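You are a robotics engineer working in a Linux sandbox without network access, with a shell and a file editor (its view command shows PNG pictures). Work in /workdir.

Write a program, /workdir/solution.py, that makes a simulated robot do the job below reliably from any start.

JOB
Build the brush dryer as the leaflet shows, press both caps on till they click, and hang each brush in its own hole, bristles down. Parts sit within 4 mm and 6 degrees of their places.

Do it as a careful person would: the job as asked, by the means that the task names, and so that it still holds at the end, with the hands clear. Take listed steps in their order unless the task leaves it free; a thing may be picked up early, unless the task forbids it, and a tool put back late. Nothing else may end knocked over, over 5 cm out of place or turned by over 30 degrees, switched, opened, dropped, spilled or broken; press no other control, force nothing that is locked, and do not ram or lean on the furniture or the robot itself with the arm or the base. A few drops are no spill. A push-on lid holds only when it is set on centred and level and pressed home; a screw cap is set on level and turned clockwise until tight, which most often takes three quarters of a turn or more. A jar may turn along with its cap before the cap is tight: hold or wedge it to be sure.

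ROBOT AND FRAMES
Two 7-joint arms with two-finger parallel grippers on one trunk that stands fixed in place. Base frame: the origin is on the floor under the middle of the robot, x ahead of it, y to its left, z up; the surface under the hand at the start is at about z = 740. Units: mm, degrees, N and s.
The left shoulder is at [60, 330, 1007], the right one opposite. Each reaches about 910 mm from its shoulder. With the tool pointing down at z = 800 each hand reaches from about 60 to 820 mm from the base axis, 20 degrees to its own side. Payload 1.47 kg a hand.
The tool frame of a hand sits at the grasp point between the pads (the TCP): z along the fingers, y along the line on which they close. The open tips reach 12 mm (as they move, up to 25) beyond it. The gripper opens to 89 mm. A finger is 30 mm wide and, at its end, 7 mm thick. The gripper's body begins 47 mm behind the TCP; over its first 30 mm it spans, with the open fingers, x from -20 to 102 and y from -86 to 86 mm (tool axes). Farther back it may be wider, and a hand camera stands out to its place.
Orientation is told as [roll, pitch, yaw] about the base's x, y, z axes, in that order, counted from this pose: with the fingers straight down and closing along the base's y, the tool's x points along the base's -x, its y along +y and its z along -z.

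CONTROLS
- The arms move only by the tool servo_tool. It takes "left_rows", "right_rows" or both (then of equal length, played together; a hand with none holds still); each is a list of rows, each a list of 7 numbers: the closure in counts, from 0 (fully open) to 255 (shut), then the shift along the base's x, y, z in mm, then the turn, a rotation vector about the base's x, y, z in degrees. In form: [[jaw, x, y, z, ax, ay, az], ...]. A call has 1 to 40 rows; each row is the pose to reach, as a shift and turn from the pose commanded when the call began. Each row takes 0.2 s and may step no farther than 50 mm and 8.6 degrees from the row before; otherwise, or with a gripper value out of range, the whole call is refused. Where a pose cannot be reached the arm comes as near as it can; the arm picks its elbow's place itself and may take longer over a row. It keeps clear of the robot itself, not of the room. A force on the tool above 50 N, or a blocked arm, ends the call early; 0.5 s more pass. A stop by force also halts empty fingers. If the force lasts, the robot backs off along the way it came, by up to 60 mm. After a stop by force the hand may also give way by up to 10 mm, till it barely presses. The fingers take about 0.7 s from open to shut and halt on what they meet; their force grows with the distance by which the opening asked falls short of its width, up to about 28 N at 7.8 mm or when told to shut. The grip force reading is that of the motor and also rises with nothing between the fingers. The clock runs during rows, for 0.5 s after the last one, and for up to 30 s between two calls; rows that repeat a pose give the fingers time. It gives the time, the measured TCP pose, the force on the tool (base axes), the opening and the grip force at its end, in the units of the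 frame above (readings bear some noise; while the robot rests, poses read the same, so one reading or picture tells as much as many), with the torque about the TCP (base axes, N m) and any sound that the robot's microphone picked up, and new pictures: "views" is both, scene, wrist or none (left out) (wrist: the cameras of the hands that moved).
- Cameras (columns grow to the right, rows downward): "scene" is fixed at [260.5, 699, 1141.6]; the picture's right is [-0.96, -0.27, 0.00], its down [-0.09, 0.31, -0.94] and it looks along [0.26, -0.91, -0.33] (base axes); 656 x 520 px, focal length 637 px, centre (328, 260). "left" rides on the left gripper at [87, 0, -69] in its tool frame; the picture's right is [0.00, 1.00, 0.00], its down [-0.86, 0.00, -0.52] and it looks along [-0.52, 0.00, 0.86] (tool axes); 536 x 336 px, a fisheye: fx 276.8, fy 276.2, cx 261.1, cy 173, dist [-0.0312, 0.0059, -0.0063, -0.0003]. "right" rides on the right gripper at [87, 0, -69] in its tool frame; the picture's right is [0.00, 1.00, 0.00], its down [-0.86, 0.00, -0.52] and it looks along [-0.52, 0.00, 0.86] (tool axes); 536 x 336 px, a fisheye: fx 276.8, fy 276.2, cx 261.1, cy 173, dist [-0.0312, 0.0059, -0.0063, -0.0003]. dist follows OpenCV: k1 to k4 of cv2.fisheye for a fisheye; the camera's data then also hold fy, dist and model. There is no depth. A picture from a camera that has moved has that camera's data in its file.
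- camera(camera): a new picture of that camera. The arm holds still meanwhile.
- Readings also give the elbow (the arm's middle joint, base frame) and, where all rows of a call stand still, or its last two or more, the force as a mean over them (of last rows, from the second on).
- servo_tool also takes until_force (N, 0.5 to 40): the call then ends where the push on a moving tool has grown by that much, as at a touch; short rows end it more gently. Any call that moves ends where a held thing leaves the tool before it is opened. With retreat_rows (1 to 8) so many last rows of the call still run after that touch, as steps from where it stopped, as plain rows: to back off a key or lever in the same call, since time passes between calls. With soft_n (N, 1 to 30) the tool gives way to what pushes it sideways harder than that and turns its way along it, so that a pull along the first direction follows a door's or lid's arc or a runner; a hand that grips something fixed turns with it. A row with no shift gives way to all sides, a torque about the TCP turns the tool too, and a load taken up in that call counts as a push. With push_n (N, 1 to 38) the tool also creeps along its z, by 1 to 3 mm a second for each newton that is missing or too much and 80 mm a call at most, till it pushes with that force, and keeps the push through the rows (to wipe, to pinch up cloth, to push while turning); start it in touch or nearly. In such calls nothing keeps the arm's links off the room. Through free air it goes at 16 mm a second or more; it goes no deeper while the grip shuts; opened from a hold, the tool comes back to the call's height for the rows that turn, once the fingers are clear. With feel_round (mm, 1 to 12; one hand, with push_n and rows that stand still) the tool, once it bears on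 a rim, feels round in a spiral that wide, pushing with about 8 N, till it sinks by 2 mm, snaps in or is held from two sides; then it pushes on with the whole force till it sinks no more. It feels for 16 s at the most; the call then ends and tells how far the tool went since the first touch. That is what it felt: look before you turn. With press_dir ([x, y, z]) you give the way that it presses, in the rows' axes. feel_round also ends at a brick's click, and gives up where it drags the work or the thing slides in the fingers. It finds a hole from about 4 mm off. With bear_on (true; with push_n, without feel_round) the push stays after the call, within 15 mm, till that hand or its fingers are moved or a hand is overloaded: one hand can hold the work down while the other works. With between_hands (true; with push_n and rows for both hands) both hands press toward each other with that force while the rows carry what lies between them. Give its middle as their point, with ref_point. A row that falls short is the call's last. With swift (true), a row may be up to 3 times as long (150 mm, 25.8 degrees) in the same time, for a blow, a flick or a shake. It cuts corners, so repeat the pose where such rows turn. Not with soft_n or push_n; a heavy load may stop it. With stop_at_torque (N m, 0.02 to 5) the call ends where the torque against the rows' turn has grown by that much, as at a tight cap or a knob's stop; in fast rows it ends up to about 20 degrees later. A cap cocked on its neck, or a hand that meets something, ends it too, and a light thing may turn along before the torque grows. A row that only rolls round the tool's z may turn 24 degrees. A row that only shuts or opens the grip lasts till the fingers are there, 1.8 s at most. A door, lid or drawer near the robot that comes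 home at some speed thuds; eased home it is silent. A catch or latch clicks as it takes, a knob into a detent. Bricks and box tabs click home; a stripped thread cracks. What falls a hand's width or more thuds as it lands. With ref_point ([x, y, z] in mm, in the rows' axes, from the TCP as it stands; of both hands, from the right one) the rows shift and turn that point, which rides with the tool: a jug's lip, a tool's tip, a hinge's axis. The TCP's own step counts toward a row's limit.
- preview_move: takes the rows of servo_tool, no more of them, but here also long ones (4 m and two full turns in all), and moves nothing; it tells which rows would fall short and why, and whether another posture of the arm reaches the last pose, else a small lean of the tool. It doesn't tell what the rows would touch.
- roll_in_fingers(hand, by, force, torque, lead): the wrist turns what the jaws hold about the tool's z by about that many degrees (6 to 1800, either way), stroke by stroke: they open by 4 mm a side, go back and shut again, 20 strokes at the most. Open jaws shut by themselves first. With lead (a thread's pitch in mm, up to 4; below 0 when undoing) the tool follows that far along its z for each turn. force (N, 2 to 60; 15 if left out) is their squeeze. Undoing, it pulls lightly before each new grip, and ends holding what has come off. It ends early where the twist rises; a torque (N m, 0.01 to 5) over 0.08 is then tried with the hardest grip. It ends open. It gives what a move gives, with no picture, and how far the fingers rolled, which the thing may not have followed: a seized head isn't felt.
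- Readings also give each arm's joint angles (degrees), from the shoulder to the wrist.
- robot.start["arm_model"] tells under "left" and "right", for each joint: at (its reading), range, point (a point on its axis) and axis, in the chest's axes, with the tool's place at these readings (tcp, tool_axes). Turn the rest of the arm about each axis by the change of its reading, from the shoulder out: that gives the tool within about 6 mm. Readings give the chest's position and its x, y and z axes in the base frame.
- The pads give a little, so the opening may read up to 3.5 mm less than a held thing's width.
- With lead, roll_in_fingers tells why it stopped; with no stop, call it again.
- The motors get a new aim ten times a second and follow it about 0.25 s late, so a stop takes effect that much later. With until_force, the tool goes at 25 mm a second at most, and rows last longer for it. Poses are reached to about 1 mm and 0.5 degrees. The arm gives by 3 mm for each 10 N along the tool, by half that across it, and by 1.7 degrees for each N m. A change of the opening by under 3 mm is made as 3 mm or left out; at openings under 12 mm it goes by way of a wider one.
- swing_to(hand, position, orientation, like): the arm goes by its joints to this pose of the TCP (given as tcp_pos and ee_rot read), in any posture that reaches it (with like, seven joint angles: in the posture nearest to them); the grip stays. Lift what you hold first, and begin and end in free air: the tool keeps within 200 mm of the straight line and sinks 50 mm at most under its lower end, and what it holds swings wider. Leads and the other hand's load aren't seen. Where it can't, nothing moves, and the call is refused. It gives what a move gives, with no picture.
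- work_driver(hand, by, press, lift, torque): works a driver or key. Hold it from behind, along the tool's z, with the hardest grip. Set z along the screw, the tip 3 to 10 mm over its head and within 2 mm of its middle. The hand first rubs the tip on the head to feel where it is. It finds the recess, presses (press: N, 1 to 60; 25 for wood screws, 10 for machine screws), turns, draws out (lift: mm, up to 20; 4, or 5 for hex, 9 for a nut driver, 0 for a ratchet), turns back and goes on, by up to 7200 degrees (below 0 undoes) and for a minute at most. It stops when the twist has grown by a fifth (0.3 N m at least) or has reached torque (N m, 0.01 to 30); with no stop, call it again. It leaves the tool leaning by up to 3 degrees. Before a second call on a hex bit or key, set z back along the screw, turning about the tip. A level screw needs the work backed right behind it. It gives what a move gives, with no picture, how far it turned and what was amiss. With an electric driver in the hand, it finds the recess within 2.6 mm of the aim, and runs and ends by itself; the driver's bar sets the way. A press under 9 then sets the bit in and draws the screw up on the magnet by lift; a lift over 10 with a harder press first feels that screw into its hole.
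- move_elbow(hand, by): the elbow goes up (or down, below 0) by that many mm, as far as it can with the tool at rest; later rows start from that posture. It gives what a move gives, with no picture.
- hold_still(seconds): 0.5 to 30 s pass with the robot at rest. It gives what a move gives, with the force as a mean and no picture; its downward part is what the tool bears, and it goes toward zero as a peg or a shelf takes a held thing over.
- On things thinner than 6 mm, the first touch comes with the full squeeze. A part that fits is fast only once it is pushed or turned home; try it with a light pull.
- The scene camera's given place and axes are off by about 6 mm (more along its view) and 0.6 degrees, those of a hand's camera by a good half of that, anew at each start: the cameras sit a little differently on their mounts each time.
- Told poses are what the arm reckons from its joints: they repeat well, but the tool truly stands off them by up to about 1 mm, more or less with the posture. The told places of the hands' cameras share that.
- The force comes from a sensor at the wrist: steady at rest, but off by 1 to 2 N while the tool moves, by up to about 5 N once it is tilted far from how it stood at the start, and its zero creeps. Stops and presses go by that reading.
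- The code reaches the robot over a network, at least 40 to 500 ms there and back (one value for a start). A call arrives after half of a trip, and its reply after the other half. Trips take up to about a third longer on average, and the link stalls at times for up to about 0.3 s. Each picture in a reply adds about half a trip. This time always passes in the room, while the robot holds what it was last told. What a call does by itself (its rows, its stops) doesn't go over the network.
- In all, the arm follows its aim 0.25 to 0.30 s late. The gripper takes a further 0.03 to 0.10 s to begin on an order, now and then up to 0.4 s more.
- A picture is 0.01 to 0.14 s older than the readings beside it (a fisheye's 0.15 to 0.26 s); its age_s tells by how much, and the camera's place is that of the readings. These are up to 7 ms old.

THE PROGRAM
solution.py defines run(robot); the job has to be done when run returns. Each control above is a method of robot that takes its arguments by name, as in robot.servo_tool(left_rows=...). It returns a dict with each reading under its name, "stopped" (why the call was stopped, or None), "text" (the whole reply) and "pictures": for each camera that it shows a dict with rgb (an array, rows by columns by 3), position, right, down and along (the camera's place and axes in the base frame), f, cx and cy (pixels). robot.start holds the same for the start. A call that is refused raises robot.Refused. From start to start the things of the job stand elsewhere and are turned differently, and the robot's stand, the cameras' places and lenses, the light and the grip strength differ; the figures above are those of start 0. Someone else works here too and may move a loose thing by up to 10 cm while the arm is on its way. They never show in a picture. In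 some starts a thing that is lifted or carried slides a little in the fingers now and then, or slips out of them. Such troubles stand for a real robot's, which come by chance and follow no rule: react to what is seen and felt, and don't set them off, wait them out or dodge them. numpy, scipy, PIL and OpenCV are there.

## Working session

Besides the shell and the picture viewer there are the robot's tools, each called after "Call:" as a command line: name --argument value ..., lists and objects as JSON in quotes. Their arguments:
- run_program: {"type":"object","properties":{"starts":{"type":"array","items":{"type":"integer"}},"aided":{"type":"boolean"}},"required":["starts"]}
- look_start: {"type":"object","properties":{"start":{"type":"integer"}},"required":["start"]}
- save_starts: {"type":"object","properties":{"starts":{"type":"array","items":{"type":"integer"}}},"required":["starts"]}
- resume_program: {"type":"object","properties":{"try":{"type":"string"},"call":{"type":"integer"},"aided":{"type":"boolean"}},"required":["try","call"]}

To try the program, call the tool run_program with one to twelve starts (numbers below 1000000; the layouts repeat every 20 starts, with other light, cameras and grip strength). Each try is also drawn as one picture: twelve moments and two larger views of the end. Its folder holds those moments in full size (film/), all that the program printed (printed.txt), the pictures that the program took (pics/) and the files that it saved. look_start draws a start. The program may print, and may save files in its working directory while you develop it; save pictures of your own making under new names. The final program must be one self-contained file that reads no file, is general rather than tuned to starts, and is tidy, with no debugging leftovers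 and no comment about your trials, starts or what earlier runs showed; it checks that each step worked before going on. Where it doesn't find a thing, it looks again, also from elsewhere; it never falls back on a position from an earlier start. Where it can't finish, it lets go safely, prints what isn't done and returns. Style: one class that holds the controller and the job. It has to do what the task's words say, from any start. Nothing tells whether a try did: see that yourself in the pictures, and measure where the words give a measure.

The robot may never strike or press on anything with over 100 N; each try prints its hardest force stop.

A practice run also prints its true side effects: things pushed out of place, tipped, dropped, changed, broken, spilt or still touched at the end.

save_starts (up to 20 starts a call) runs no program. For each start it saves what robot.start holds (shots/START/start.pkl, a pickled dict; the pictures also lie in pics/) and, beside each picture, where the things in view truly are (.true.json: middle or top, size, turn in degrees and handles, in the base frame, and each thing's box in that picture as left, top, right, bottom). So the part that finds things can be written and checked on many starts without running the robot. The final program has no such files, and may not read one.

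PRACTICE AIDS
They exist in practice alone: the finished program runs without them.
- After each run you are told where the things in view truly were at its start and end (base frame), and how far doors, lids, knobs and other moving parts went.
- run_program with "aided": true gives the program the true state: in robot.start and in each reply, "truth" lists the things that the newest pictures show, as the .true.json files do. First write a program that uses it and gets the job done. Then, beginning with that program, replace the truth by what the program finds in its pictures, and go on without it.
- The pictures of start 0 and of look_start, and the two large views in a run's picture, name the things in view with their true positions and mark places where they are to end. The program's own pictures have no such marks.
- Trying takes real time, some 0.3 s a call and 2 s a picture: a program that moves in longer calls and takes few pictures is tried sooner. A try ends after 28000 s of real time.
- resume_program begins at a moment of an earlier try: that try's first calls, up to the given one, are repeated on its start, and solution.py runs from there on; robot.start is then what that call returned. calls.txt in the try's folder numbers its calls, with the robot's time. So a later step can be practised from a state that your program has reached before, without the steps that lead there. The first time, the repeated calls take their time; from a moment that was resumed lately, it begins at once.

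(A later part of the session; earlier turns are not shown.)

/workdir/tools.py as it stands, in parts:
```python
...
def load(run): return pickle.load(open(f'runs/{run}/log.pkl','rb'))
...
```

Call:
run_program --starts '[7,25]' --aided true

```text
start 7: the program ran to its end; ended at 45 s after 25 calls; force stops 0; side effects: none; picture: runs/015_start7/film.png
truly, at the start (base frame, mm): brush rail middle [380.0, 95.0, 765.0], turned -90.0 degrees; square post middle [314.0, 180.0, 802.0], turned -90.0 degrees; square post middle [314.0, 10.0, 802.0], turned -90.0 degrees; pink blush brush middle [400.0, -112.0, 769.0], turned -90.0 degrees; black buffing brush middle [403.0, 346.0, 768.0], turned -90.0 degrees; teal contour brush middle [402.0, 262.0, 767.0], turned -90.0 degrees; red concealer brush middle [405.0, -154.0, 766.0], turned -90.0 degrees; purple blending brush middle [404.0, 304.0, 765.0], turned -90.0 degrees; yellow liner brush middle [408.0, -70.0, 764.0], turned -90.0 degrees; post cap middle [262.0, 110.0, 749.0], turned 108.0 degrees; post cap middle [252.0, 43.0, 749.0], turned 129.0 degrees; dryer foot middle [473.0, 95.0, 761.0], turned -90.0 degrees; green work board middle [418.0, 95.0, 756.0], turned -90.0 degrees; dryer leaflet middle [726.0, 48.0, 873.0], turned -94.0 degrees
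truly, at the end (base frame, mm): brush rail middle [380.0, 95.0, 765.0], turned -90.0 degrees; square post middle [314.0, 180.0, 802.0], turned -90.0 degrees; square post middle [314.0, 10.0, 802.0], turned -90.0 degrees; pink blush brush middle [400.0, -112.0, 769.0], turned -90.0 degrees; black buffing brush middle [403.0, 346.0, 768.0], turned -90.0 degrees; teal contour brush middle [402.0, 262.0, 767.0], turned -90.0 degrees; red concealer brush middle [405.0, -154.0, 766.0], turned -90.0 degrees; purple blending brush middle [404.0, 304.0, 765.0], turned -90.0 degrees; yellow liner brush middle [408.0, -70.0, 764.0], turned -90.0 degrees; post cap middle [262.0, 110.0, 749.0], turned 108.0 degrees; post cap middle [252.0, 43.0, 749.0], turned 129.0 degrees; green work board middle [418.0, 95.0, 756.0], turned -90.0 degrees; dryer foot middle [473.0, 95.0, 761.0], turned -90.0 degrees

    ~~~~~~^^^
  File "solution.py", line 188, in park
    self.travel(hand, point, axes)
    ~~~~~~~~~~~^^^^^^^^^^^^^^^^^^^
  File "solution.py", line 182, in travel
    self.play(hand, [between(part) for part in inner] + [(point, axes)])
    ~~~~~~~~~^^^^^^^^^^^^^^^^^^^^^^^^^^^^^^^^^^^^^^^^^^^^^^^^^^^^^^^^^^^
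  File "solution.py", line 137, in play
    raise self.Trouble(f"the {hand} hand did not arrive ({stopped or 'out of reach'})")
<run_path>.BrushDryer.Trouble: the right hand did not arrive (stopped in row 11 (right hand): the arm was blocked; the commanded pose is now the measured one)

start 25: the program ran to its end; ended at 450 s after 269 calls; force stops 0; side effects: dryer red on the floor; picture: runs/015_start25/film.png
truly, at the start (base frame, mm): brush rail middle [580.0, -105.0, 765.0], turned -90.0 degrees; square post middle [514.0, -20.0, 802.0], turned -90.0 degrees; square post middle [514.0, -190.0, 802.0], turned -90.0 degrees; pink blush brush middle [600.0, -312.0, 769.0], turned -90.0 degrees; black buffing brush middle [603.0, 146.0, 768.0], turned -90.0 degrees; teal contour brush middle [602.0, 62.0, 767.0], turned -90.0 degrees; red concealer brush middle [605.0, -354.0, 766.0], turned -90.0 degrees; purple blending brush middle [604.0, 104.0, 765.0], turned -90.0 degrees; yellow liner brush middle [608.0, -270.0, 764.0], turned -90.0 degrees; post cap middle [453.0, -253.0, 749.0], turned -105.0 degrees; post cap middle [482.0, 66.0, 756.0], turned 40.0 degrees; green work board middle [618.0, -105.0, 756.0], turned -90.0 degrees
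truly, at the end (base frame, mm): brush rail middle [673.0, -106.0, 845.0], turned -90.0 degrees; square post middle [673.0, 13.0, 808.0], turned -89.0 degrees; square post middle [673.0, -223.0, 808.0], turned -90.0 degrees; pink blush brush middle [673.0, -17.0, 866.0], turned -94.0 degrees; black buffing brush middle [674.0, -53.0, 869.0], turned -89.0 degrees; teal contour brush middle [673.0, -88.0, 868.0], turned -75.0 degrees; red concealer brush middle [380.0, -214.0, 8.0], turned 49.0 degrees; purple blending brush middle [674.0, -158.0, 870.0], turned -97.0 degrees; yellow liner brush middle [673.0, -193.0, 873.0], turned -110.0 degrees; post cap middle [673.0, -223.0, 861.0], turned -105.0 degrees; post cap middle [673.0, 13.0, 861.0], turned 40.0 degrees
TROUBLE red 338.7 the right hand did not arrive (stopped in row 21 (right hand): the held thing left the tool; the commanded pose is now the measure gap 0.0 at [ 543.1 -122.6  982.2]
[([380.0, -214.0, 8.0], 49.0, 90)]
```

```bash
cd /workdir && ls && cat p_head.py p_motion.py
```

```text
cal1.py
cal2.py
cal3.py
d_base.py
e1.py
e2.py
ex1.py
ex2.py
ex3.py
ex4.py
ex5.py
k2.py
kin.py
mk.sh
p_head.py
p_motion.py
pics
pr.sh
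runs
shots
solution.py
start0
t1.py
tools.py
v
xbase.py
"""Builds the brush dryer (posts, rail, caps) and hangs the six brushes in it.

Lengths are in mm, angles in degrees. A pose is a pair (point, rotation matrix).
"""
from types import SimpleNamespace

import cv2
import numpy as np
from scipy.optimize import least_squares
from scipy.spatial.transform import Rotation

UP = np.array([0.0, 0.0, 1.0])
FINGERS_DOWN = np.diag([-1.0, 1.0, -1.0])
SIDE = {"left": 1, "right": -1}
FULL_GAP = 88.8


def vec(*values):
    return np.array(values, float)


def norm(v):
    return np.linalg.norm(v, axis=-1)


def unit(v):
    return v / (norm(v)[..., None] + 1e-12)


def turn(axis, degrees):
    """Rotation matrix about an axis given as a vector or as 'x', 'y' or 'z'."""
    axis = np.eye(3)["xyz".index(axis)] if isinstance(axis, str) else axis
    return cv2.Rodrigues(np.radians(degrees) * unit(axis))[0]


def turn_vector(rotation):
    return Rotation.from_matrix(rotation).as_rotvec(degrees=True)


def aim(heading, tilt=0.0):
    """Tool axes with the camera toward `heading`; tilt 0 points down, 90 is level, camera on top."""
    return turn("z", 180 + heading) @ turn("y", tilt) @ FINGERS_DOWN


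def wrap(degrees, period=360.0):
    return (degrees + period / 2) % period - period / 2


class BrushDryer:
    """Controller and job."""

    class Trouble(Exception):
        """A step did not go as planned."""

    def __init__(self, robot):
        self.robot = robot
        self.reading = dict(robot.start)
        self.jaw = {hand: 0 for hand in SIDE}
        self.goal = {hand: self.pose(hand) for hand in SIDE}
        self.setup()

    # ------------------------------------------------------------------ kinematics

    def forward(self, hand, joints):
        """Tool pose, and each joint's point and axis, at these joint angles."""
        model = self.robot.start["arm_model"][hand]
        axes = unit(np.array(model["axis"], float))
        rotation, shift = np.eye(3), vec(*self.robot.start["chest position"])
        points, directions = [], []
        for point, axis, angle in zip(np.array(model["point"], float), axes, joints - np.array(model["at"])):
            points.append(rotation @ point + shift)
            directions.append(rotation @ axis)
            step = turn(axis, angle)
            shift = shift + rotation @ (point - step @ point)
            rotation = rotation @ step
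        return (rotation @ vec(*model["tcp"]) + shift, rotation @ np.array(model["tool_axes"]).T,
                np.array(points), np.array(directions))

    def posture(self, hand, point, axes):
        """Joint angles for a pose with the elbow up, or None if the arm cannot take it."""
        limits = np.array(self.robot.start["arm_model"][hand]["range"], float)
        low, high = limits[:, 0] + 4, limits[:, 1] - 4
        side = SIDE[hand]
        wrist = point - 247 * axes[:, 2]
        swing = np.degrees(np.arctan2(330 - side * wrist[1], wrist[0] - 60))
        heading = np.degrees(np.arctan2(axes[0, 1], -axes[1, 1]))
        level = axes[2, 2] > -0.4
        joints = vec(swing, 15, 0, 125, -120, 55, 130) if level else \
            vec(swing, 15, 0, 110, 0, 55, np.clip(wrap(heading + side * swing) * side, low[6], high[6]))
        for count in range(60):
            reached, reached_axes, points, directions = self.forward(hand, joints)
            error = np.r_[point - reached, 300 * np.radians(turn_vector(axes @ reached_axes.T))]
            jacobian = np.vstack([np.cross(directions, reached - points).T, 300 * directions.T])
            inverse = jacobian.T @ np.linalg.inv(jacobian @ jacobian.T + 200 * np.eye(6))
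            wish = np.maximum(low + 20 - joints, 0) - np.maximum(joints - high + 20, 0)
            wish[[0, 2]] += 0.25 * vec(swing - joints[0], -joints[2])
            change = np.degrees(inverse @ error) + (np.eye(7) - inverse @ jacobian) @ wish * 0.5 * (count < 45)
            joints = np.clip(joints + change * min(1.0, 12 / (np.abs(change).max() + 1e-9)), low, high)
        return joints if norm(error) < 1 and joints[3] > 25 else None

    # ------------------------------------------------------------------ motion

    def call(self, control, **arguments):
        try:
            reply = getattr(self.robot, control)(**arguments)
        except self.robot.Refused as refusal:
            raise self.Trouble(f"{control} was refused: {refusal}") from None
        self.reading.update(reply)
        return reply

    def pose(self, hand):
        angles = Rotation.from_euler("xyz", self.reading[hand + "_ee_rot"], degrees=True)
        return vec(*self.reading[hand + "_tcp_pos"]), angles.as_matrix() @ FINGERS_DOWN

    def gap(self, hand):
        return self.reading[hand + "_finger_gap"]

    def play(self, hand, path, **options):
        """Follows a list of poses, one to a row. Tells whether a touch that was asked for ended it."""
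        for first in range(0, len(path), 40):
            origin, axes = self.goal[hand]
            part = path[first:first + 40]
            rows = [[self.jaw[hand], *map(float, point - origin), *map(float, turn_vector(turned @ axes.T))]
                    for point, turned in part]
            stopped = self.call("servo_tool", **{hand + "_rows": rows}, **options)["stopped"]
            point, turned = self.pose(hand)
            end, end_axes = part[-1]
            if stopped and "as much as was asked" in stopped:
                way = unit(end - origin)
                self.goal[hand] = origin + way * ((point - origin) @ way), end_axes
                return True
            yields = "push_n" in options or "soft_n" in options
            short = "out of reach" in self.reading["text"] and norm(point - end) > 2.5
            astray = norm(point - end) > 30 or norm(turn_vector(turned @ end_axes.T)) > 3
            self.goal[hand] = (point, turned) if stopped or yields or short or astray else part[-1]
            if stopped or not yields and (short or astray):
                raise self.Trouble(f"the {hand} hand did not arrive ({stopped or 'out of reach'})")
        return False

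    def make_good(self, hand):
        """In free air: takes up what the hand stands off its goal, as it does after a hard push."""
        point, axes = self.goal[hand]
        if norm(self.pose(hand)[0] - point) > 1.8:
            self.goal[hand] = self.pose(hand)
            self.move(hand, point, axes)

    def move(self, hand, point=None, axes=None, step=40.0, gap=None, hold=0, **options):
        """Straight move, `step` mm to a row, then `hold` rows at rest."""
        origin, start = self.goal[hand]
        shift = np.zeros(3) if point is None else point - origin
        twist = np.zeros(3) if axes is None else turn_vector(axes @ start.T)
        if gap is not None:
            self.jaw[hand] = int(np.clip(255 * (1 - gap / FULL_GAP), 0, 255))
        count = int(np.ceil(max(norm(shift) / step, norm(twist) / 8, 1)))
        path = [(origin + shift * part, turn(twist, norm(twist) * part) @ start)
                for part in np.arange(1, count + 1) / count]
        return self.play(hand, path + path[-1:] * hold, **options)

    def shift(self, hand, by, **options):
        return self.move(hand, self.goal[hand][0] + by, **options)

    def travel(self, hand, point, axes, gap=None):
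        """Straight move through free air in which the tool turns the way that the joints allow."""
        target = self.posture(hand, point, axes)
        if target is None:
            raise self.Trouble(f"the {hand} hand cannot reach {point.round()}")
        if gap is not None:
            self.jaw[hand] = int(np.clip(255 * (1 - gap / FULL_GAP), 0, 255))
        origin = self.goal[hand][0]
        joints = vec(*self.reading[hand + "_joint angles"])

        def between(part):
            turned = self.forward(hand, joints + (target - joints) * part)[1]
            return origin + (point - origin) * part, turned

        parts = np.linspace(0, 1, 41)
        fine = [between(part) for part in parts]
        effort = np.cumsum([0] + [max(norm(b[0] - a[0]) / 42, norm(turn_vector(b[1] @ a[1].T)) / 7.5, 1e-6)
                                  for a, b in zip(fine, fine[1:])])
        count = int(np.ceil(effort[-1]))
        inner = np.interp(np.arange(1, count) / count * effort[-1], effort, parts)
        self.play(hand, [between(part) for part in inner] + [(point, axes)])

    def park(self, hand, by_rows=True):
        """Takes the hand out of the way and sets its elbow upright again."""
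        point, axes = vec(330, 330 * SIDE[hand], 1020), aim(0)
        if by_rows:
            self.travel(hand, point, axes)
        joints = self.posture(hand, point, axes)
        if np.abs(joints - self.reading[hand + "_joint angles"]).max() > 8:
            self.call("swing_to", hand=hand, position=point.tolist(), orientation=[0.0, 0.0, 180.0],
                      like=joints.tolist())
            reached = self.pose(hand)
            self.goal[hand] = (point, axes) if norm(reached[0] - point) < 3 else reached
```

```bash
cd /workdir && cat d_base.py e2.py tools.py
```

```text
import pickle, traceback
np.set_printoptions(linewidth=200,suppress=True,precision=2)
class Dev(BrushDryer):
    def setup(s):
        s.log=[]; s.f=open('full.txt','w')
        if hasattr(BrushDryer,'setup'): super().setup()
    def dbg(s,*a): print(*a,file=s.f,flush=True)
    def say(s,*a): print(*a); s.dbg(*a)
    def call(s,c,**k):
        r=super().call(c,**k)
        ex=[l for l in r.get('text','').split('\n') if l and not l.startswith(('time','left_','right_','chest','left joints','right joints')) and 'as much as was asked' not in l]
        if ex and c!='camera': s.dbg('     >>',r.get('time'),' | '.join(ex)[:300])
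        return r
    def show(s,h,tag='',out=None):
        l=s.reading; m,Rm=s.pose(h)
        (out or s.dbg)(tag,'t',l['time'],l[h+'_tcp_pos'],'err',(m-s.goal[h][0]).round(1),'F',l[h+'_contact_force'],'T',l[h+'_wrist_torque'],'gap',l[h+'_finger_gap'])
    def pic(s,h,tag=''):
        r=s.robot.camera(camera=h)
        s.log.append(dict(tag=tag,cam=h,pic=r['pictures'][h],read={k:v for k,v in s.reading.items() if k not in('pictures','arm_model','truth')},truth=r.get('truth')))
        return r
    def near(s,r,name,p):
        c=[t for t in r.get('truth',[]) if name in t['name']]
        return min(c,key=lambda t:norm(vec(*t['centre'])-p)) if c else None
    def go(s):
        try: s.job()
        except Exception: s.say(traceback.format_exc()[-600:])
        finally: pickle.dump(s.log,open('log.pkl','wb'))
def run(robot): Exp(robot).go()
BR={'pink':('right',-207,769,87.5,5),'black':('left',251,768,52.5,10),'teal':('left',167,767,17.5,10),'red':('right',-249,766,-17.5,0),'purple':('left',209,765,-52.5,5),'yellow':('right',-165,764,-87.5,0)}
class Exp(Dev):
    def inhand(s,h,name,tag):
        r=s.pic(h,tag); m,Rm=s.pose(h); t=s.near(r,name,m)
        if t is None or norm(vec(*t['centre'])-m)>90: t=s.near(s.pic('scene',tag+' lost'),name,m)
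        if t is None: s.say(tag,'not seen'); return None
        return (vec(*t['centre'])-m)@Rm,t
    def cmp(s,tag,a,b):
        if a is None or b is None: return vec(0,0,0)
        d=b[0]-a[0]
        if np.abs(d).max()>1.7: s.say('SLID',tag,d.round(1),'tilt',b[1]['tilt']); return d
        return 0*d
    def peck(s,h,q,depth,tag,rim):
        for k,o in enumerate([(0,0),(1,0),(-1,0),(0,1),(0,-1),(1,1),(-1,-1),(1,-1),(-1,1)]):
            s.move(h,q+vec(*o,0)*1.2,step=5); s.shift(h,-UP*depth,step=2.5,until_force=8)
            if s.pose(h)[0][2]<rim: break
            s.shift(h,UP*(q[2]-s.goal[h][0][2]))
        s.show(h,tag+' in')
        if k: s.say(tag,'pecks',k)
    def guard(s,h,name,f,*a):
        try: f(h,*a)
        except s.Trouble as e:
            s.say('TROUBLE',name,s.reading['time'],str(e)[:130],'gap',s.gap(h),'at',s.pose(h)[0])
            s.call('hold_still',seconds=2); r=s.pic('scene','dropped'); s.say([(t['centre'],t['yaw'],t['tilt']) for t in r['truth'] if name in t['name']])
            s.move(h,gap=60); s.shift(h,UP*(1040-s.goal[h][0][2])); s.pic(h,'dropped'); s.park(h)
            s.travel(h,vec(s.bx-50,s.by+120*SIDE[h],1030),aim(0,25)); s.pic(h,'dropped'); s.park(h); return False
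        return True
    def post(s,h,sg):
        bx,by,fx,D=s.bx,s.by,s.bx+55,aim(0)
        p=vec(bx-104,by+85*sg,822)
        s.travel(h,vec(fx,by+118*sg,920),D,gap=60); s.move(h,vec(fx,by+118*sg,860)); s.pic(h,'socket look'); s.shift(h,UP*40)
        s.move(h,p+UP*78); r=s.pic(h,'post look'); t=s.near(r,'square post',p)
        if np.abs(vec(*t['centre'])[:2]-p[:2]).max()>1.5: s.say('MOVED',t)
        s.move(h,p,step=20,gap=40); s.move(h,gap=0,hold=3); a=s.inhand(h,'square post','post gripped')
        s.shift(h,UP*45,step=15)
        q=vec(fx,by+118*sg,860); s.move(h,q+UP*7); s.move(h,q,step=5); d=s.cmp('post',a,s.inhand(h,'square post','post above'))
        s.peck(h,q-D@d,42,'post',840)
        s.move(h,gap=36,hold=2); s.shift(h,UP*80); s.pic(h,'post set'); s.park(h)
    def rail(s,h):
        bx,by,fx=s.bx,s.by,s.bx+55; R=aim(-90*SIDE[h]); p=vec(bx-38,by,778)
        s.travel(h,vec(bx-20,by,960),aim(0,25),gap=60); s.pic(h,'pins look')
        s.travel(h,p+UP*150,R); s.pic(h,'rail high'); s.move(h,p+UP*70); r=s.pic(h,'rail look'); t=s.near(r,'brush rail',p)
        if np.abs(vec(*t['centre'])[:2]-p[:2]).max()>1.5: s.say('MOVED',t)
        s.move(h,p,step=20,gap=46); s.move(h,gap=0,hold=3); a=s.inhand(h,'brush rail','rail gripped')
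        s.shift(h,UP*120,step=25); q=vec(fx,by,893); s.move(h,q); d=s.cmp('rail',a,s.inhand(h,'brush rail','rail above'))
        s.peck(h,q-R@d,45,'rail',866)
        s.move(h,gap=46,hold=2); s.shift(h,UP*80); s.pic(h,'rail set'); s.park(h)
    def cap(s,h,sg,c):
        D=aim(0); pin=vec(s.bx+55,s.by+118*sg,0)
        s.travel(h,pin+UP*930,D,gap=60); s.pic(h,'pin look')
        s.travel(h,vec(c[0],c[1],930),D); r=s.pic(h,'cap high')
        for k in range(3):
            s.move(h,vec(c[0],c[1],830)); r=s.pic(h,'cap look')
            t=s.near(r,'post cap',c); d=vec(*t['centre'])-c; c=vec(*t['centre'])
            if norm(d)<2: break
            s.say('MOVED cap',d,t['tilt']); s.shift(h,UP*50)
        if t['tilt']>45:
            s.say('lying',t['yaw'])
            for az in (90,-90,-150*SIDE[h]):
                s.travel(h,vec(c[0],c[1],850),aim(az)); s.pic(h,'lying look')
            s.travel(h,vec(c[0],c[1],850),D); s.move(h,c+vec(6,0,20),gap=34); s.move(h,gap=0,hold=3); s.pic(h,'lying gripped'); s.move(h,gap=34,hold=2)
            s.move(h,vec(c[0],c[1],950)); s.park(h); return
        s.move(h,c+UP*20.5,step=20,gap=34); s.move(h,gap=0,hold=3); a=s.inhand(h,'post cap','cap gripped')
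        if s.gap(h)<15: raise s.Trouble('missed cap')
        s.shift(h,UP*140,step=25); s.move(h,pin+UP*915); q=pin+UP*902; s.move(h,q,step=5); d=s.cmp('cap',a,s.inhand(h,'post cap','cap above'))
        s.peck(h,q-D@d,30,'cap',887+d[2])
        s.move(h,gap=30,hold=2); s.shift(h,UP*25); s.pic(h,'cap rests'); s.move(h,gap=0,hold=2)
        s.shift(h,-UP*25,step=2,until_force=4); s.show(h,'on cap')
        for f in (15,23,31,38):
            s.move(h,hold=7,push_n=f); s.show(h,'pushed')
            if 'snap' in s.reading['text']: s.dbg('snap at',f); break
        else: s.say('no snap')
        s.move(h,pin+UP*960,D); s.make_good(h); s.move(h,pin+UP*930,gap=60); s.pic(h,'cap set'); s.park(h)
    def brush(s,h,n):
        bx,by,fx,D=s.bx,s.by,s.bx+55,aim(0); h,y,z,hy,az=BR[n]
        roll={'teal':-15,'yellow':15}.get(n,0); R=turn('x',roll)@D; g=vec(bx+11,by+y,z); p=g-16*R[:,2]
        s.travel(h,p-R[:,2]*230,R,gap=50); s.move(h,p-R[:,2]*100); r=s.pic(h,n+' look'); t=s.near(r,n,g)
        if abs(t['centre'][1]-g[1])>1.5: s.say('MOVED',t)
        s.move(h,p,step=20,gap=34); s.move(h,gap=0,hold=3); a=s.inhand(h,n,n+' gripped')
        s.shift(h,UP*20,step=10); s.move(h,vec(p[0]-40,p[1]-roll*3,1000))
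        R=aim(az,90); hole=vec(fx,by+hy,852)
        s.travel(h,hole+vec(-130,0,130),R); s.cmp(n+' standoff',a,s.inhand(h,n,n+' standoff'))
        q=hole+UP*130-16*R[:,2]; s.move(h,q); d=s.cmp(n,a,s.inhand(h,n,n+' above'))
        q=q-R@d; s.move(h,q); s.shift(h,-UP*95,step=3,until_force=4); s.show(h,n+' ins')
        if s.pose(h)[0][2]>905: s.say(n,'high',s.pose(h)[0]); s.cmp(n+' jam',a,s.inhand(h,n,n+' jam'))
        s.move(h,gap=s.gap(h)+7,hold=2); s.shift(h,-R[:,2]*40,step=10); s.pic(h,n+' set')
        s.shift(h,vec(-20,0,130)); s.park(h)
    def job(s):
        T=s.robot.start['truth']; bx,by,_=[t for t in T if 'board' in t['name']][0]['centre']; bx+=.4; s.bx,s.by=bx,by; D=aim(0)
        for c in ('left','right','scene'): s.log.append(dict(tag='start',cam=c,pic=s.robot.start['pictures'][c],read={},truth=T))
        for h in SIDE: s.park(h,False)
        for h,sg in SIDE.items():
            s.travel(h,vec(bx-130,by+250*sg,960),aim(0,20)); T=T+s.pic(h,'wide')['truth']
            c=vec(bx-40,by+70*sg,990)
            for az in (-90*sg,0,90*sg):
                s.travel(h,c,aim(az)); T=T+s.pic(h,'survey')['truth']
            s.travel(h,vec(bx-100,by,970),aim(0,25)); T=T+s.pic(h,'survey')['truth']
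            s.park(h)
        caps=[]
        for t in T[::-1]:
            if 'cap' in t['name'] and all(norm(vec(*t['centre'])-c)>10 for c in caps): caps.append(vec(*t['centre']))
        caps=sorted(caps[:2],key=lambda c:-c[1])
        for h,sg in SIDE.items():
            if not s.guard(h,'square post',s.post,sg): return
        if not s.guard('left' if by>0 else 'right','brush rail',s.rail): return
        for (h,sg),c in zip(SIDE.items(),caps): s.guard(h,'post cap',s.cap,sg,c)
        for n in BR: s.guard(BR[n][0],n,s.brush,n)
        for k in range(3): s.call('hold_still',seconds=1); s.pic('scene','end')
        s.travel('left',vec(bx-90,by+60,1000),aim(0,45))
        for k in range(3): s.call('hold_still',seconds=1); s.pic('left','end')
        s.park('left')
import cv2, numpy as np, pickle, json
def grid(ims, cols, scale=1.0):
    ims=[cv2.resize(i,None,fx=scale,fy=scale,interpolation=cv2.INTER_CUBIC if scale>1 else cv2.INTER_AREA) for i in ims]
    h=max(i.shape[0] for i in ims); w=max(i.shape[1] for i in ims)
    rows=(len(ims)+cols-1)//cols
    o=np.zeros((rows*h,cols*w,3),np.uint8)
    for k,i in enumerate(ims):
        o[k//cols*h:k//cols*h+i.shape[0],k%cols*w:k%cols*w+i.shape[1]]=i
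    return o
def truth(s):
    d={}
    for c in ('left','right','scene'):
        for t in json.load(open(f'shots/{s}/pics/000_{c}.true.json'))['things']:
            d[(t['name'],tuple(t['centre']))]=t
    return list(d.values())
def load(run): return pickle.load(open(f'runs/{run}/log.pkl','rb'))
def bgr(e): return np.ascontiguousarray(e['pic']['rgb'][:,:,::-1])
from scipy.spatial.transform import Rotation as Rot
class Cam:
    def __init__(s,pic,corr=None):
        s.pic=pic; s.c=np.array(pic['position'],float)
        M=np.array([pic['right'],pic['down'],pic['along']],float).T
        u,_,vt=np.linalg.svd(M); s.R=u@vt
        if corr is not None:
            s.c=s.c+s.R@corr[:3]; s.R=s.R@Rot.from_rotvec(corr[3:],degrees=True).as_matrix()
        s.fish='dist' in pic
    def proj(s,P):
        q=(np.asarray(P,float)-s.c)@s.R; p=s.pic
        if not s.fish: return np.stack([p['cx']+p['f']*q[...,0]/q[...,2],p['cy']+p['f']*q[...,1]/q[...,2]],-1)
        r=np.hypot(q[...,0],q[...,1])+1e-9; t=np.arctan2(r,q[...,2]); k=p['dist']; t2=t*t
        d=t*(1+t2*(k[0]+t2*(k[1]+t2*(k[2]+t2*k[3]))))/r
        return np.stack([p['cx']+p['f']*d*q[...,0],p['cy']+p['fy']*d*q[...,1]],-1)
    def ray(s,uv):
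        uv=np.asarray(uv,float); p=s.pic
        a=(uv[...,0]-p['cx'])/p['f']; b=(uv[...,1]-p['cy'])/p.get('fy',p['f'])
        if not s.fish: v=np.stack([a,b,np.ones_like(a)],-1); v/=np.linalg.norm(v,axis=-1,keepdims=True); return v@s.R.T
        d=np.hypot(a,b)+1e-12; t=d.copy(); k=p['dist']
        for _ in range(12):
            t2=t*t; t=d/(1+t2*(k[0]+t2*(k[1]+t2*(k[2]+t2*k[3]))))
        return np.stack([np.sin(t)*a/d,np.sin(t)*b/d,np.cos(t)],-1)@s.R.T
    def hit(s,uv,z):
        v=s.ray(uv); return s.c+v*((z-s.c[2])/v[...,2])[...,None]
def plane(cam,o,eu,ev,ur,vr,k=4,ticks=10):
    u=np.arange(ur[0],ur[1],1/k); v=np.arange(vr[0],vr[1],1/k)
    P=np.array(o,float)+u[None,:,None]*np.array(eu,float)+v[:,None,None]*np.array(ev,float)
    m=cam.proj(P).astype(np.float32)
    im=cv2.remap(np.ascontiguousarray(cam.pic['rgb'][:,:,::-1]),m[...,0],m[...,1],cv2.INTER_CUBIC)
    if ticks:
        o2=im.copy()
        for a in np.arange(np.ceil(ur[0]/ticks)*ticks,ur[1],ticks):
            x=int(round((a-ur[0])*k)); cv2.line(o2,(x,0),(x,im.shape[0]),(0,255,255),1); cv2.putText(im,str(int(a)),(x+1,10),0,.35,(0,0,255),1)
        for a in np.arange(np.ceil(vr[0]/ticks)*ticks,vr[1],ticks):
            y=int(round((a-vr[0])*k)); cv2.line(o2,(0,y),(im.shape[1],y),(0,255,255),1); cv2.putText(im,str(int(a)),(1,y-1),0,.35,(0,0,255),1)
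        im=cv2.addWeighted(im,.75,o2,.25,0)
    return im
```

```bash
cd /workdir && cat cal1.py cal3.py; ls runs; cat runs/015_start7/printed.txt | tail -30; tail -20 runs/015_start7/full.txt
```

```text
from tools import *
from scipy.optimize import least_squares
import sys,time
def V(*a): return np.array(a,float)
def rz(a): a=np.radians(a); return np.array([[np.cos(a),-np.sin(a),0],[np.sin(a),np.cos(a),0],[0,0,1]])
def seg(a,b,n,step=6):
    a,b=V(*a),V(*b); k=int(np.linalg.norm(b-a)/step)+1
    P=np.linspace(a,b,k); return np.hstack([P,np.tile(V(*n),(k,1))])
def ring(c,r,k=16):
    t=np.arange(k)/k*2*np.pi; N=np.c_[np.cos(t),np.sin(t),0*t]; return np.hstack([V(*c)+r*N,N])
def rect(c,a,b,trim,step,sg=1):
    x,y,z=c
    return np.vstack([seg((x+s*a,y-b+trim,z),(x+s*a,y+b-trim,z),(s*sg,0,0),step) for s in(1,-1)]+[seg((x-a+trim,y+s*b,z),(x+a-trim,y+s*b,z),(0,s*sg,0),step) for s in (1,-1)])
BOARD=rect((0,0,748),140,280,20,8)
HOLES=[ring((-38,y,772),d/2) for y,d in zip((118,87.5,52.5,17.5,-17.5,-52.5,-87.5,-118),(8.6,17.5,15.5,13.5,11.5,9.5,7.5,8.6))]
SOCK=[rect((55,y,774),8.4,8.4,3,2) for y in (118,-118)]
RAIL=rect((-38,0,772),15,132,4,8,-1)
def measure(cam,img,P,N,reach):
    u=cam.proj(P); T=np.cross(N,[0,0,1.]); t=cam.proj(P+.1*T)-u; t/=np.linalg.norm(t,axis=1)[:,None]
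    n=np.c_[t[:,1],-t[:,0]]; n*=np.sign(((cam.proj(P+.1*N)-u)*n).sum(1))[:,None]
    s=np.arange(-reach-1,reach+1.01,.25)
    m=(u[:,None]+s[None,:,None]*n[:,None]).astype(np.float32)
    pr=sum(cv2.remap(img,*(m+np.float32(k)*t[:,None].astype(np.float32)).transpose(2,0,1),cv2.INTER_CUBIC,borderValue=np.nan) for k in(-1,0,1))/3
    g=pr[:,4:]-pr[:,:-4]; ss=s[2:-2]
    ok=np.isfinite(g).all(1); g=np.nan_to_num(g)
    i=g[:,1:-1].argmax(1)+1; r=np.arange(len(P)); a,b,c=g[r,i-1],g[r,i],g[r,i+1]
    d=ss[i]+.25*.5*(a-c)/np.minimum(a-2*b+c,-1e-6)
    ok&=(b>=a)&(b>=c)&(b>.04*pr[r,i+2])
    return u+d[:,None]*n,n,ok,b
def red(e): return cv2.GaussianBlur(e['pic']['rgb'][:,:,0].astype(np.float32),(0,0),.7)
def calib(E,b0,model,verbose=False):
    x=np.r_[b0,0,np.zeros(6)]; imgs=[red(e) for e in E]
    def world(x,M): R=rz(x[2]); return M[:,:3]@R.T+[x[0],x[1],0],M[:,3:]@R.T
    for reach,M in ((9,BOARD),(3,BOARD),(2,model),(1.5,model)):
        obs=[]
        for e,im in zip(E,imgs):
            c=Cam(e['pic'],x[3:]); u,n,ok,b=measure(c,im,*world(x,M),reach); obs.append((u[ok],n[ok],M[ok]))
        def res(x): return np.concatenate([((Cam(e['pic'],x[3:]).proj(world(x,M)[0])-u)*n).sum(1) for e,(u,n,M) in zip(E,obs)])
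        r=least_squares(res,x,loss='cauchy',f_scale=reach/6); x=r.x
    per=[]
    for e,(u,n,M) in zip(E,obs):
        def res1(d): return ((Cam(e['pic'],x[3:]).proj(world(x,M)[0]+d)-u)*n).sum(1)
        q=least_squares(res1,np.zeros(3),loss='cauchy',f_scale=.25); per.append((q.x.round(2),round(np.median(np.abs(q.fun)),2)))
    return x,np.median(np.abs(r.fun)),per
if __name__=='__main__':
  for s in (3,4,6,8,10,11,12,14,15,16,18,22):
    L=load(f'012_start{s}'); E=[e for e in L if e['cam']=='right' and e['tag']=='survey']
    b=[t for t in E[0]['truth'] if 'rail' in t['name']][0]['centre']; b=V(b[0]+38,b[1])
    for nm,M in (('board',BOARD),('all',np.vstack([BOARD,RAIL]+HOLES+SOCK))):
        t=time.time(); x,med,per=calib(E,b,M); x[:2]-=b
        print(s,nm,x.round(2),round(med,2),*[f'{p}{m}' for p,m in per] if nm=='all' else '')
from cal1 import *
def red(e,g): return cv2.GaussianBlur((e['pic']['rgb'][:,:,0].astype(np.float32)/255)**g,(0,0),.7)
def calib(E,b0,model,g,bias):
    x=np.r_[b0,0,np.zeros(7)]; imgs=[red(e,g) for e in E]
    def world(x,M): R=rz(x[2]); return M[:,:3]@R.T+[x[0],x[1],0],M[:,3:6]@R.T
    for reach,M in ((12,model[model[:,6]==0]),(4,model[model[:,6]==0]),(2,model),(2,model)):
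        obs=[]
        for e,im in zip(E,imgs):
            c=Cam(e['pic'],x[3:9]); u,n,ok,b=measure(c,im,*world(x,M),reach); obs.append((u[ok],n[ok],M[ok]))
        def res(x): return np.concatenate([((u-Cam(e['pic'],x[3:9]).proj(world(x,M)[0]))*n).sum(1)-x[9]*bias*(reach<3) for e,(u,n,M) in zip(E,obs)])
        r=least_squares(res,x,loss='cauchy',f_scale=reach/6); x=r.x
    k=np.concatenate([M[:,6] for u,n,M in obs])
    return x,np.median(np.abs(r.fun)),[np.median(r.fun[k==i]).round(2) for i in range(4)]
if __name__=='__main__':
  np.set_printoptions(linewidth=200,suppress=True)
  M=np.vstack([np.c_[m,np.full(len(m),i)] for i,m in enumerate((BOARD,RAIL,np.vstack(HOLES),np.vstack(SOCK)))])
  for s in (3,6,8,11,12,14,16,22):
    L=load(f'012_start{s}'); E=[e for e in L if e['cam']=='right' and e['tag'] in('survey','wide')]
    b=[t for t in E[1]['truth'] if 'rail' in t['name']][0]['centre']; b=V(b[0]+38,b[1])
    for g,bias in ((1,0),(1,1),(2.2,0),(2.2,1)):
        x,med,per=calib(E,b,M,g,bias); x[:2]-=b
        print(s,g,bias,x.round(2),round(med,2),*per)
002_start7
003_start0
004_start0
005_start0
006_start0
007_start0
008_start0
009_start0
010_start0
011_start1
011_start13
011_start2
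011_start5
011_start7
011_start9
012_start10
012_start11
012_start12
012_start14
012_start15
012_start16
012_start18
012_start22
012_start3
012_start4
012_start6
012_start8
013_start0
014_start0
015_start25
015_start7

    ~~~~~~^^^
  File "solution.py", line 188, in park
    self.travel(hand, point, axes)
    ~~~~~~~~~~~^^^^^^^^^^^^^^^^^^^
  File "solution.py", line 182, in travel
    self.play(hand, [between(part) for part in inner] + [(point, axes)])
    ~~~~~~~~~^^^^^^^^^^^^^^^^^^^^^^^^^^^^^^^^^^^^^^^^^^^^^^^^^^^^^^^^^^^
  File "solution.py", line 137, in play
    raise self.Trouble(f"the {hand} hand did not arrive ({stopped or 'out of reach'})")
<run_path>.BrushDryer.Trouble: the right hand did not arrive (stopped in row 11 (right hand): the arm was blocked; the commanded pose is now the measured one)

     >> 44.9 the right forearm leant on something, up to 18 N | stops so far: 1 | stopped in row 11 (right hand): the arm was blocked; the commanded pose is now the measured one

    ~~~~~~^^^
  File "solution.py", line 188, in park
    self.travel(hand, point, axes)
    ~~~~~~~~~~~^^^^^^^^^^^^^^^^^^^
  File "solution.py", line 182, in travel
    self.play(hand, [between(part) for part in inner] + [(point, axes)])
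    ~~~~~~~~~^^^^^^^^^^^^^^^^^^^^^^^^^^^^^^^^^^^^^^^^^^^^^^^^^^^^^^^^^^^
  File "solution.py", line 137, in play
    raise self.Trouble(f"the {hand} hand did not arrive ({stopped or 'out of reach'})")
<run_path>.BrushDryer.Trouble: the right hand did not arrive (stopped in row 11 (right hand): the arm was blocked; the commanded pose is now the measured one)
```

```bash
cd /workdir && ls runs/015_start7 runs/015_start7/film; cat runs/015_start7/calls.txt | cut -c1-260
```

```text
runs/015_start7:
calls.txt
film
film.png
full.txt
log.pkl
pics
printed.txt
solution.py

runs/015_start7/film:
00_0s.png
01_8s.png
02_8s.png
03_13s.png
04_19s.png
05_25s.png
06_25s.png
07_31s.png
08_38s.png
09_45s.png
10_45s.png
11_45s.png
1 3.8 s swing_to
2 7.6 s swing_to
3 9.1 s servo_tool
4 9.2 s camera
5 12.6 s servo_tool
6 12.7 s camera
7 15.8 s servo_tool
8 15.9 s camera
9 19.1 s servo_tool
10 19.2 s camera
11 22.6 s servo_tool
12 22.7 s camera
13 24.8 s servo_tool
14 26.1 s swing_to
15 27.9 s servo_tool
16 28.1 s camera
17 31.4 s servo_tool
18 31.6 s camera
19 34.7 s servo_tool
20 34.8 s camera
21 38.2 s servo_tool
22 38.3 s camera
23 41.7 s servo_tool
24 41.8 s camera
25 44.9 s servo_tool
```

```bash
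cd /workdir && python -c "
from tools import *
L=load('015_start7')
for e in L[3:]:
    h=e['cam']; r=e['read']; print(e['tag'],h,r[h+'_tcp_pos'],r[h+'_joint angles'],r[h+'_elbow'])
"; cat kin.py | head -60
```

```text
wide left [288.6, 345.6, 959.3] [-1.9, -77.5, -3.1, 173.0, -2.3, 64.6, -2.6] [-215.1, 324.1, 1122.1]
survey left [378.2, 165.1, 989.9] [34.2, -22.5, -6.1, 135.2, -2.4, 67.2, -60.5] [10.1, 370.9, 1297.9]
survey left [378.5, 165.0, 989.8] [18.8, -22.7, 7.6, 135.3, 3.2, 67.1, 24.6] [-4.0, 344.1, 1296.9]
survey left [378.3, 165.0, 989.9] [2.9, -24.3, 21.4, 135.1, 9.3, 67.9, 109.2] [-17.0, 315.0, 1293.9]
survey left [318.8, 94.9, 970.0] [29.0, -38.9, 21.7, 155.0, -7.1, 45.1, 52.4] [-77.0, 384.0, 1265.8]
wide right [287.7, -155.0, 959.7] [15.4, -57.9, 29.7, 162.8, 15.9, 55.3, 28.8] [-162.9, -364.1, 1200.9]
survey right [379.3, 25.1, 990.2] [27.9, 0.8, 20.3, 112.1, -0.4, 67.2, -41.4] [98.9, -288.9, 1299.0]
survey right [378.0, 25.0, 989.8] [28.1, 0.6, 20.1, 112.6, 0.0, 66.9, 48.1] [98.0, -290.0, 1300.0]
survey right [378.7, 25.0, 989.9] [28.1, 0.6, 19.9, 112.5, 0.0, 66.9, 138.2] [98.1, -288.8, 1299.2]
survey right [318.1, 95.3, 969.5] [37.4, -1.4, 29.7, 122.4, -28.6, 52.4, 83.6] [75.0, -286.1, 1301.0]
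import numpy as np,pickle
from scipy.spatial.transform import Rotation as Rot
st=pickle.load(open('shots/0/start.pkl','rb'))
class Arm:
    def __init__(s,h):
        m=st['arm_model'][h]; s.m=m; s.at=np.array(m['at']); s.P=np.array(m['point']); s.A=np.array(m['axis']); s.A/=np.linalg.norm(s.A,axis=1)[:,None]
        s.rng=np.array(m['range']); s.o=np.array(st['chest position'])
    def fk(s,q):
        R=np.eye(3); t=s.o.copy(); P=[];A=[]
        for i in range(7):
            P.append(R@s.P[i]+t); A.append(R@s.A[i])
            Ri=Rot.from_rotvec(s.A[i]*np.radians(q[i]-s.at[i])).as_matrix()
            t=t+R@(s.P[i]-Ri@s.P[i]); R=R@Ri
        return R@np.array(s.m['tcp'])+t, R@np.array(s.m['tool_axes']).T, np.array(P),np.array(A)
    def ik(s,p,R,q0,it=100):
        q=np.array(q0,float)
        for _ in range(it):
            pp,RR,P,A=s.fk(q)
            e=np.r_[p-pp,300*Rot.from_matrix(R@RR.T).as_rotvec()]
            if np.linalg.norm(e)<.05: break
            J=np.vstack([np.cross(A,pp-P).T,300*A.T])
            dq=np.degrees(J.T@np.linalg.solve(J@J.T+100*np.eye(6),e))
            dq*=min(1,15/np.abs(dq).max())
            q=np.clip(q+dq,s.rng[:,0]+3,s.rng[:,1]-3)
        return q,np.linalg.norm(e)
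if __name__=='__main__':
    for h in('left','right'):
        a=Arm(h); p,R,P,A=a.fk(np.zeros(7)); print(p.round(1),R.round(2),P.round(1),A.round(2),sep='\n')
```

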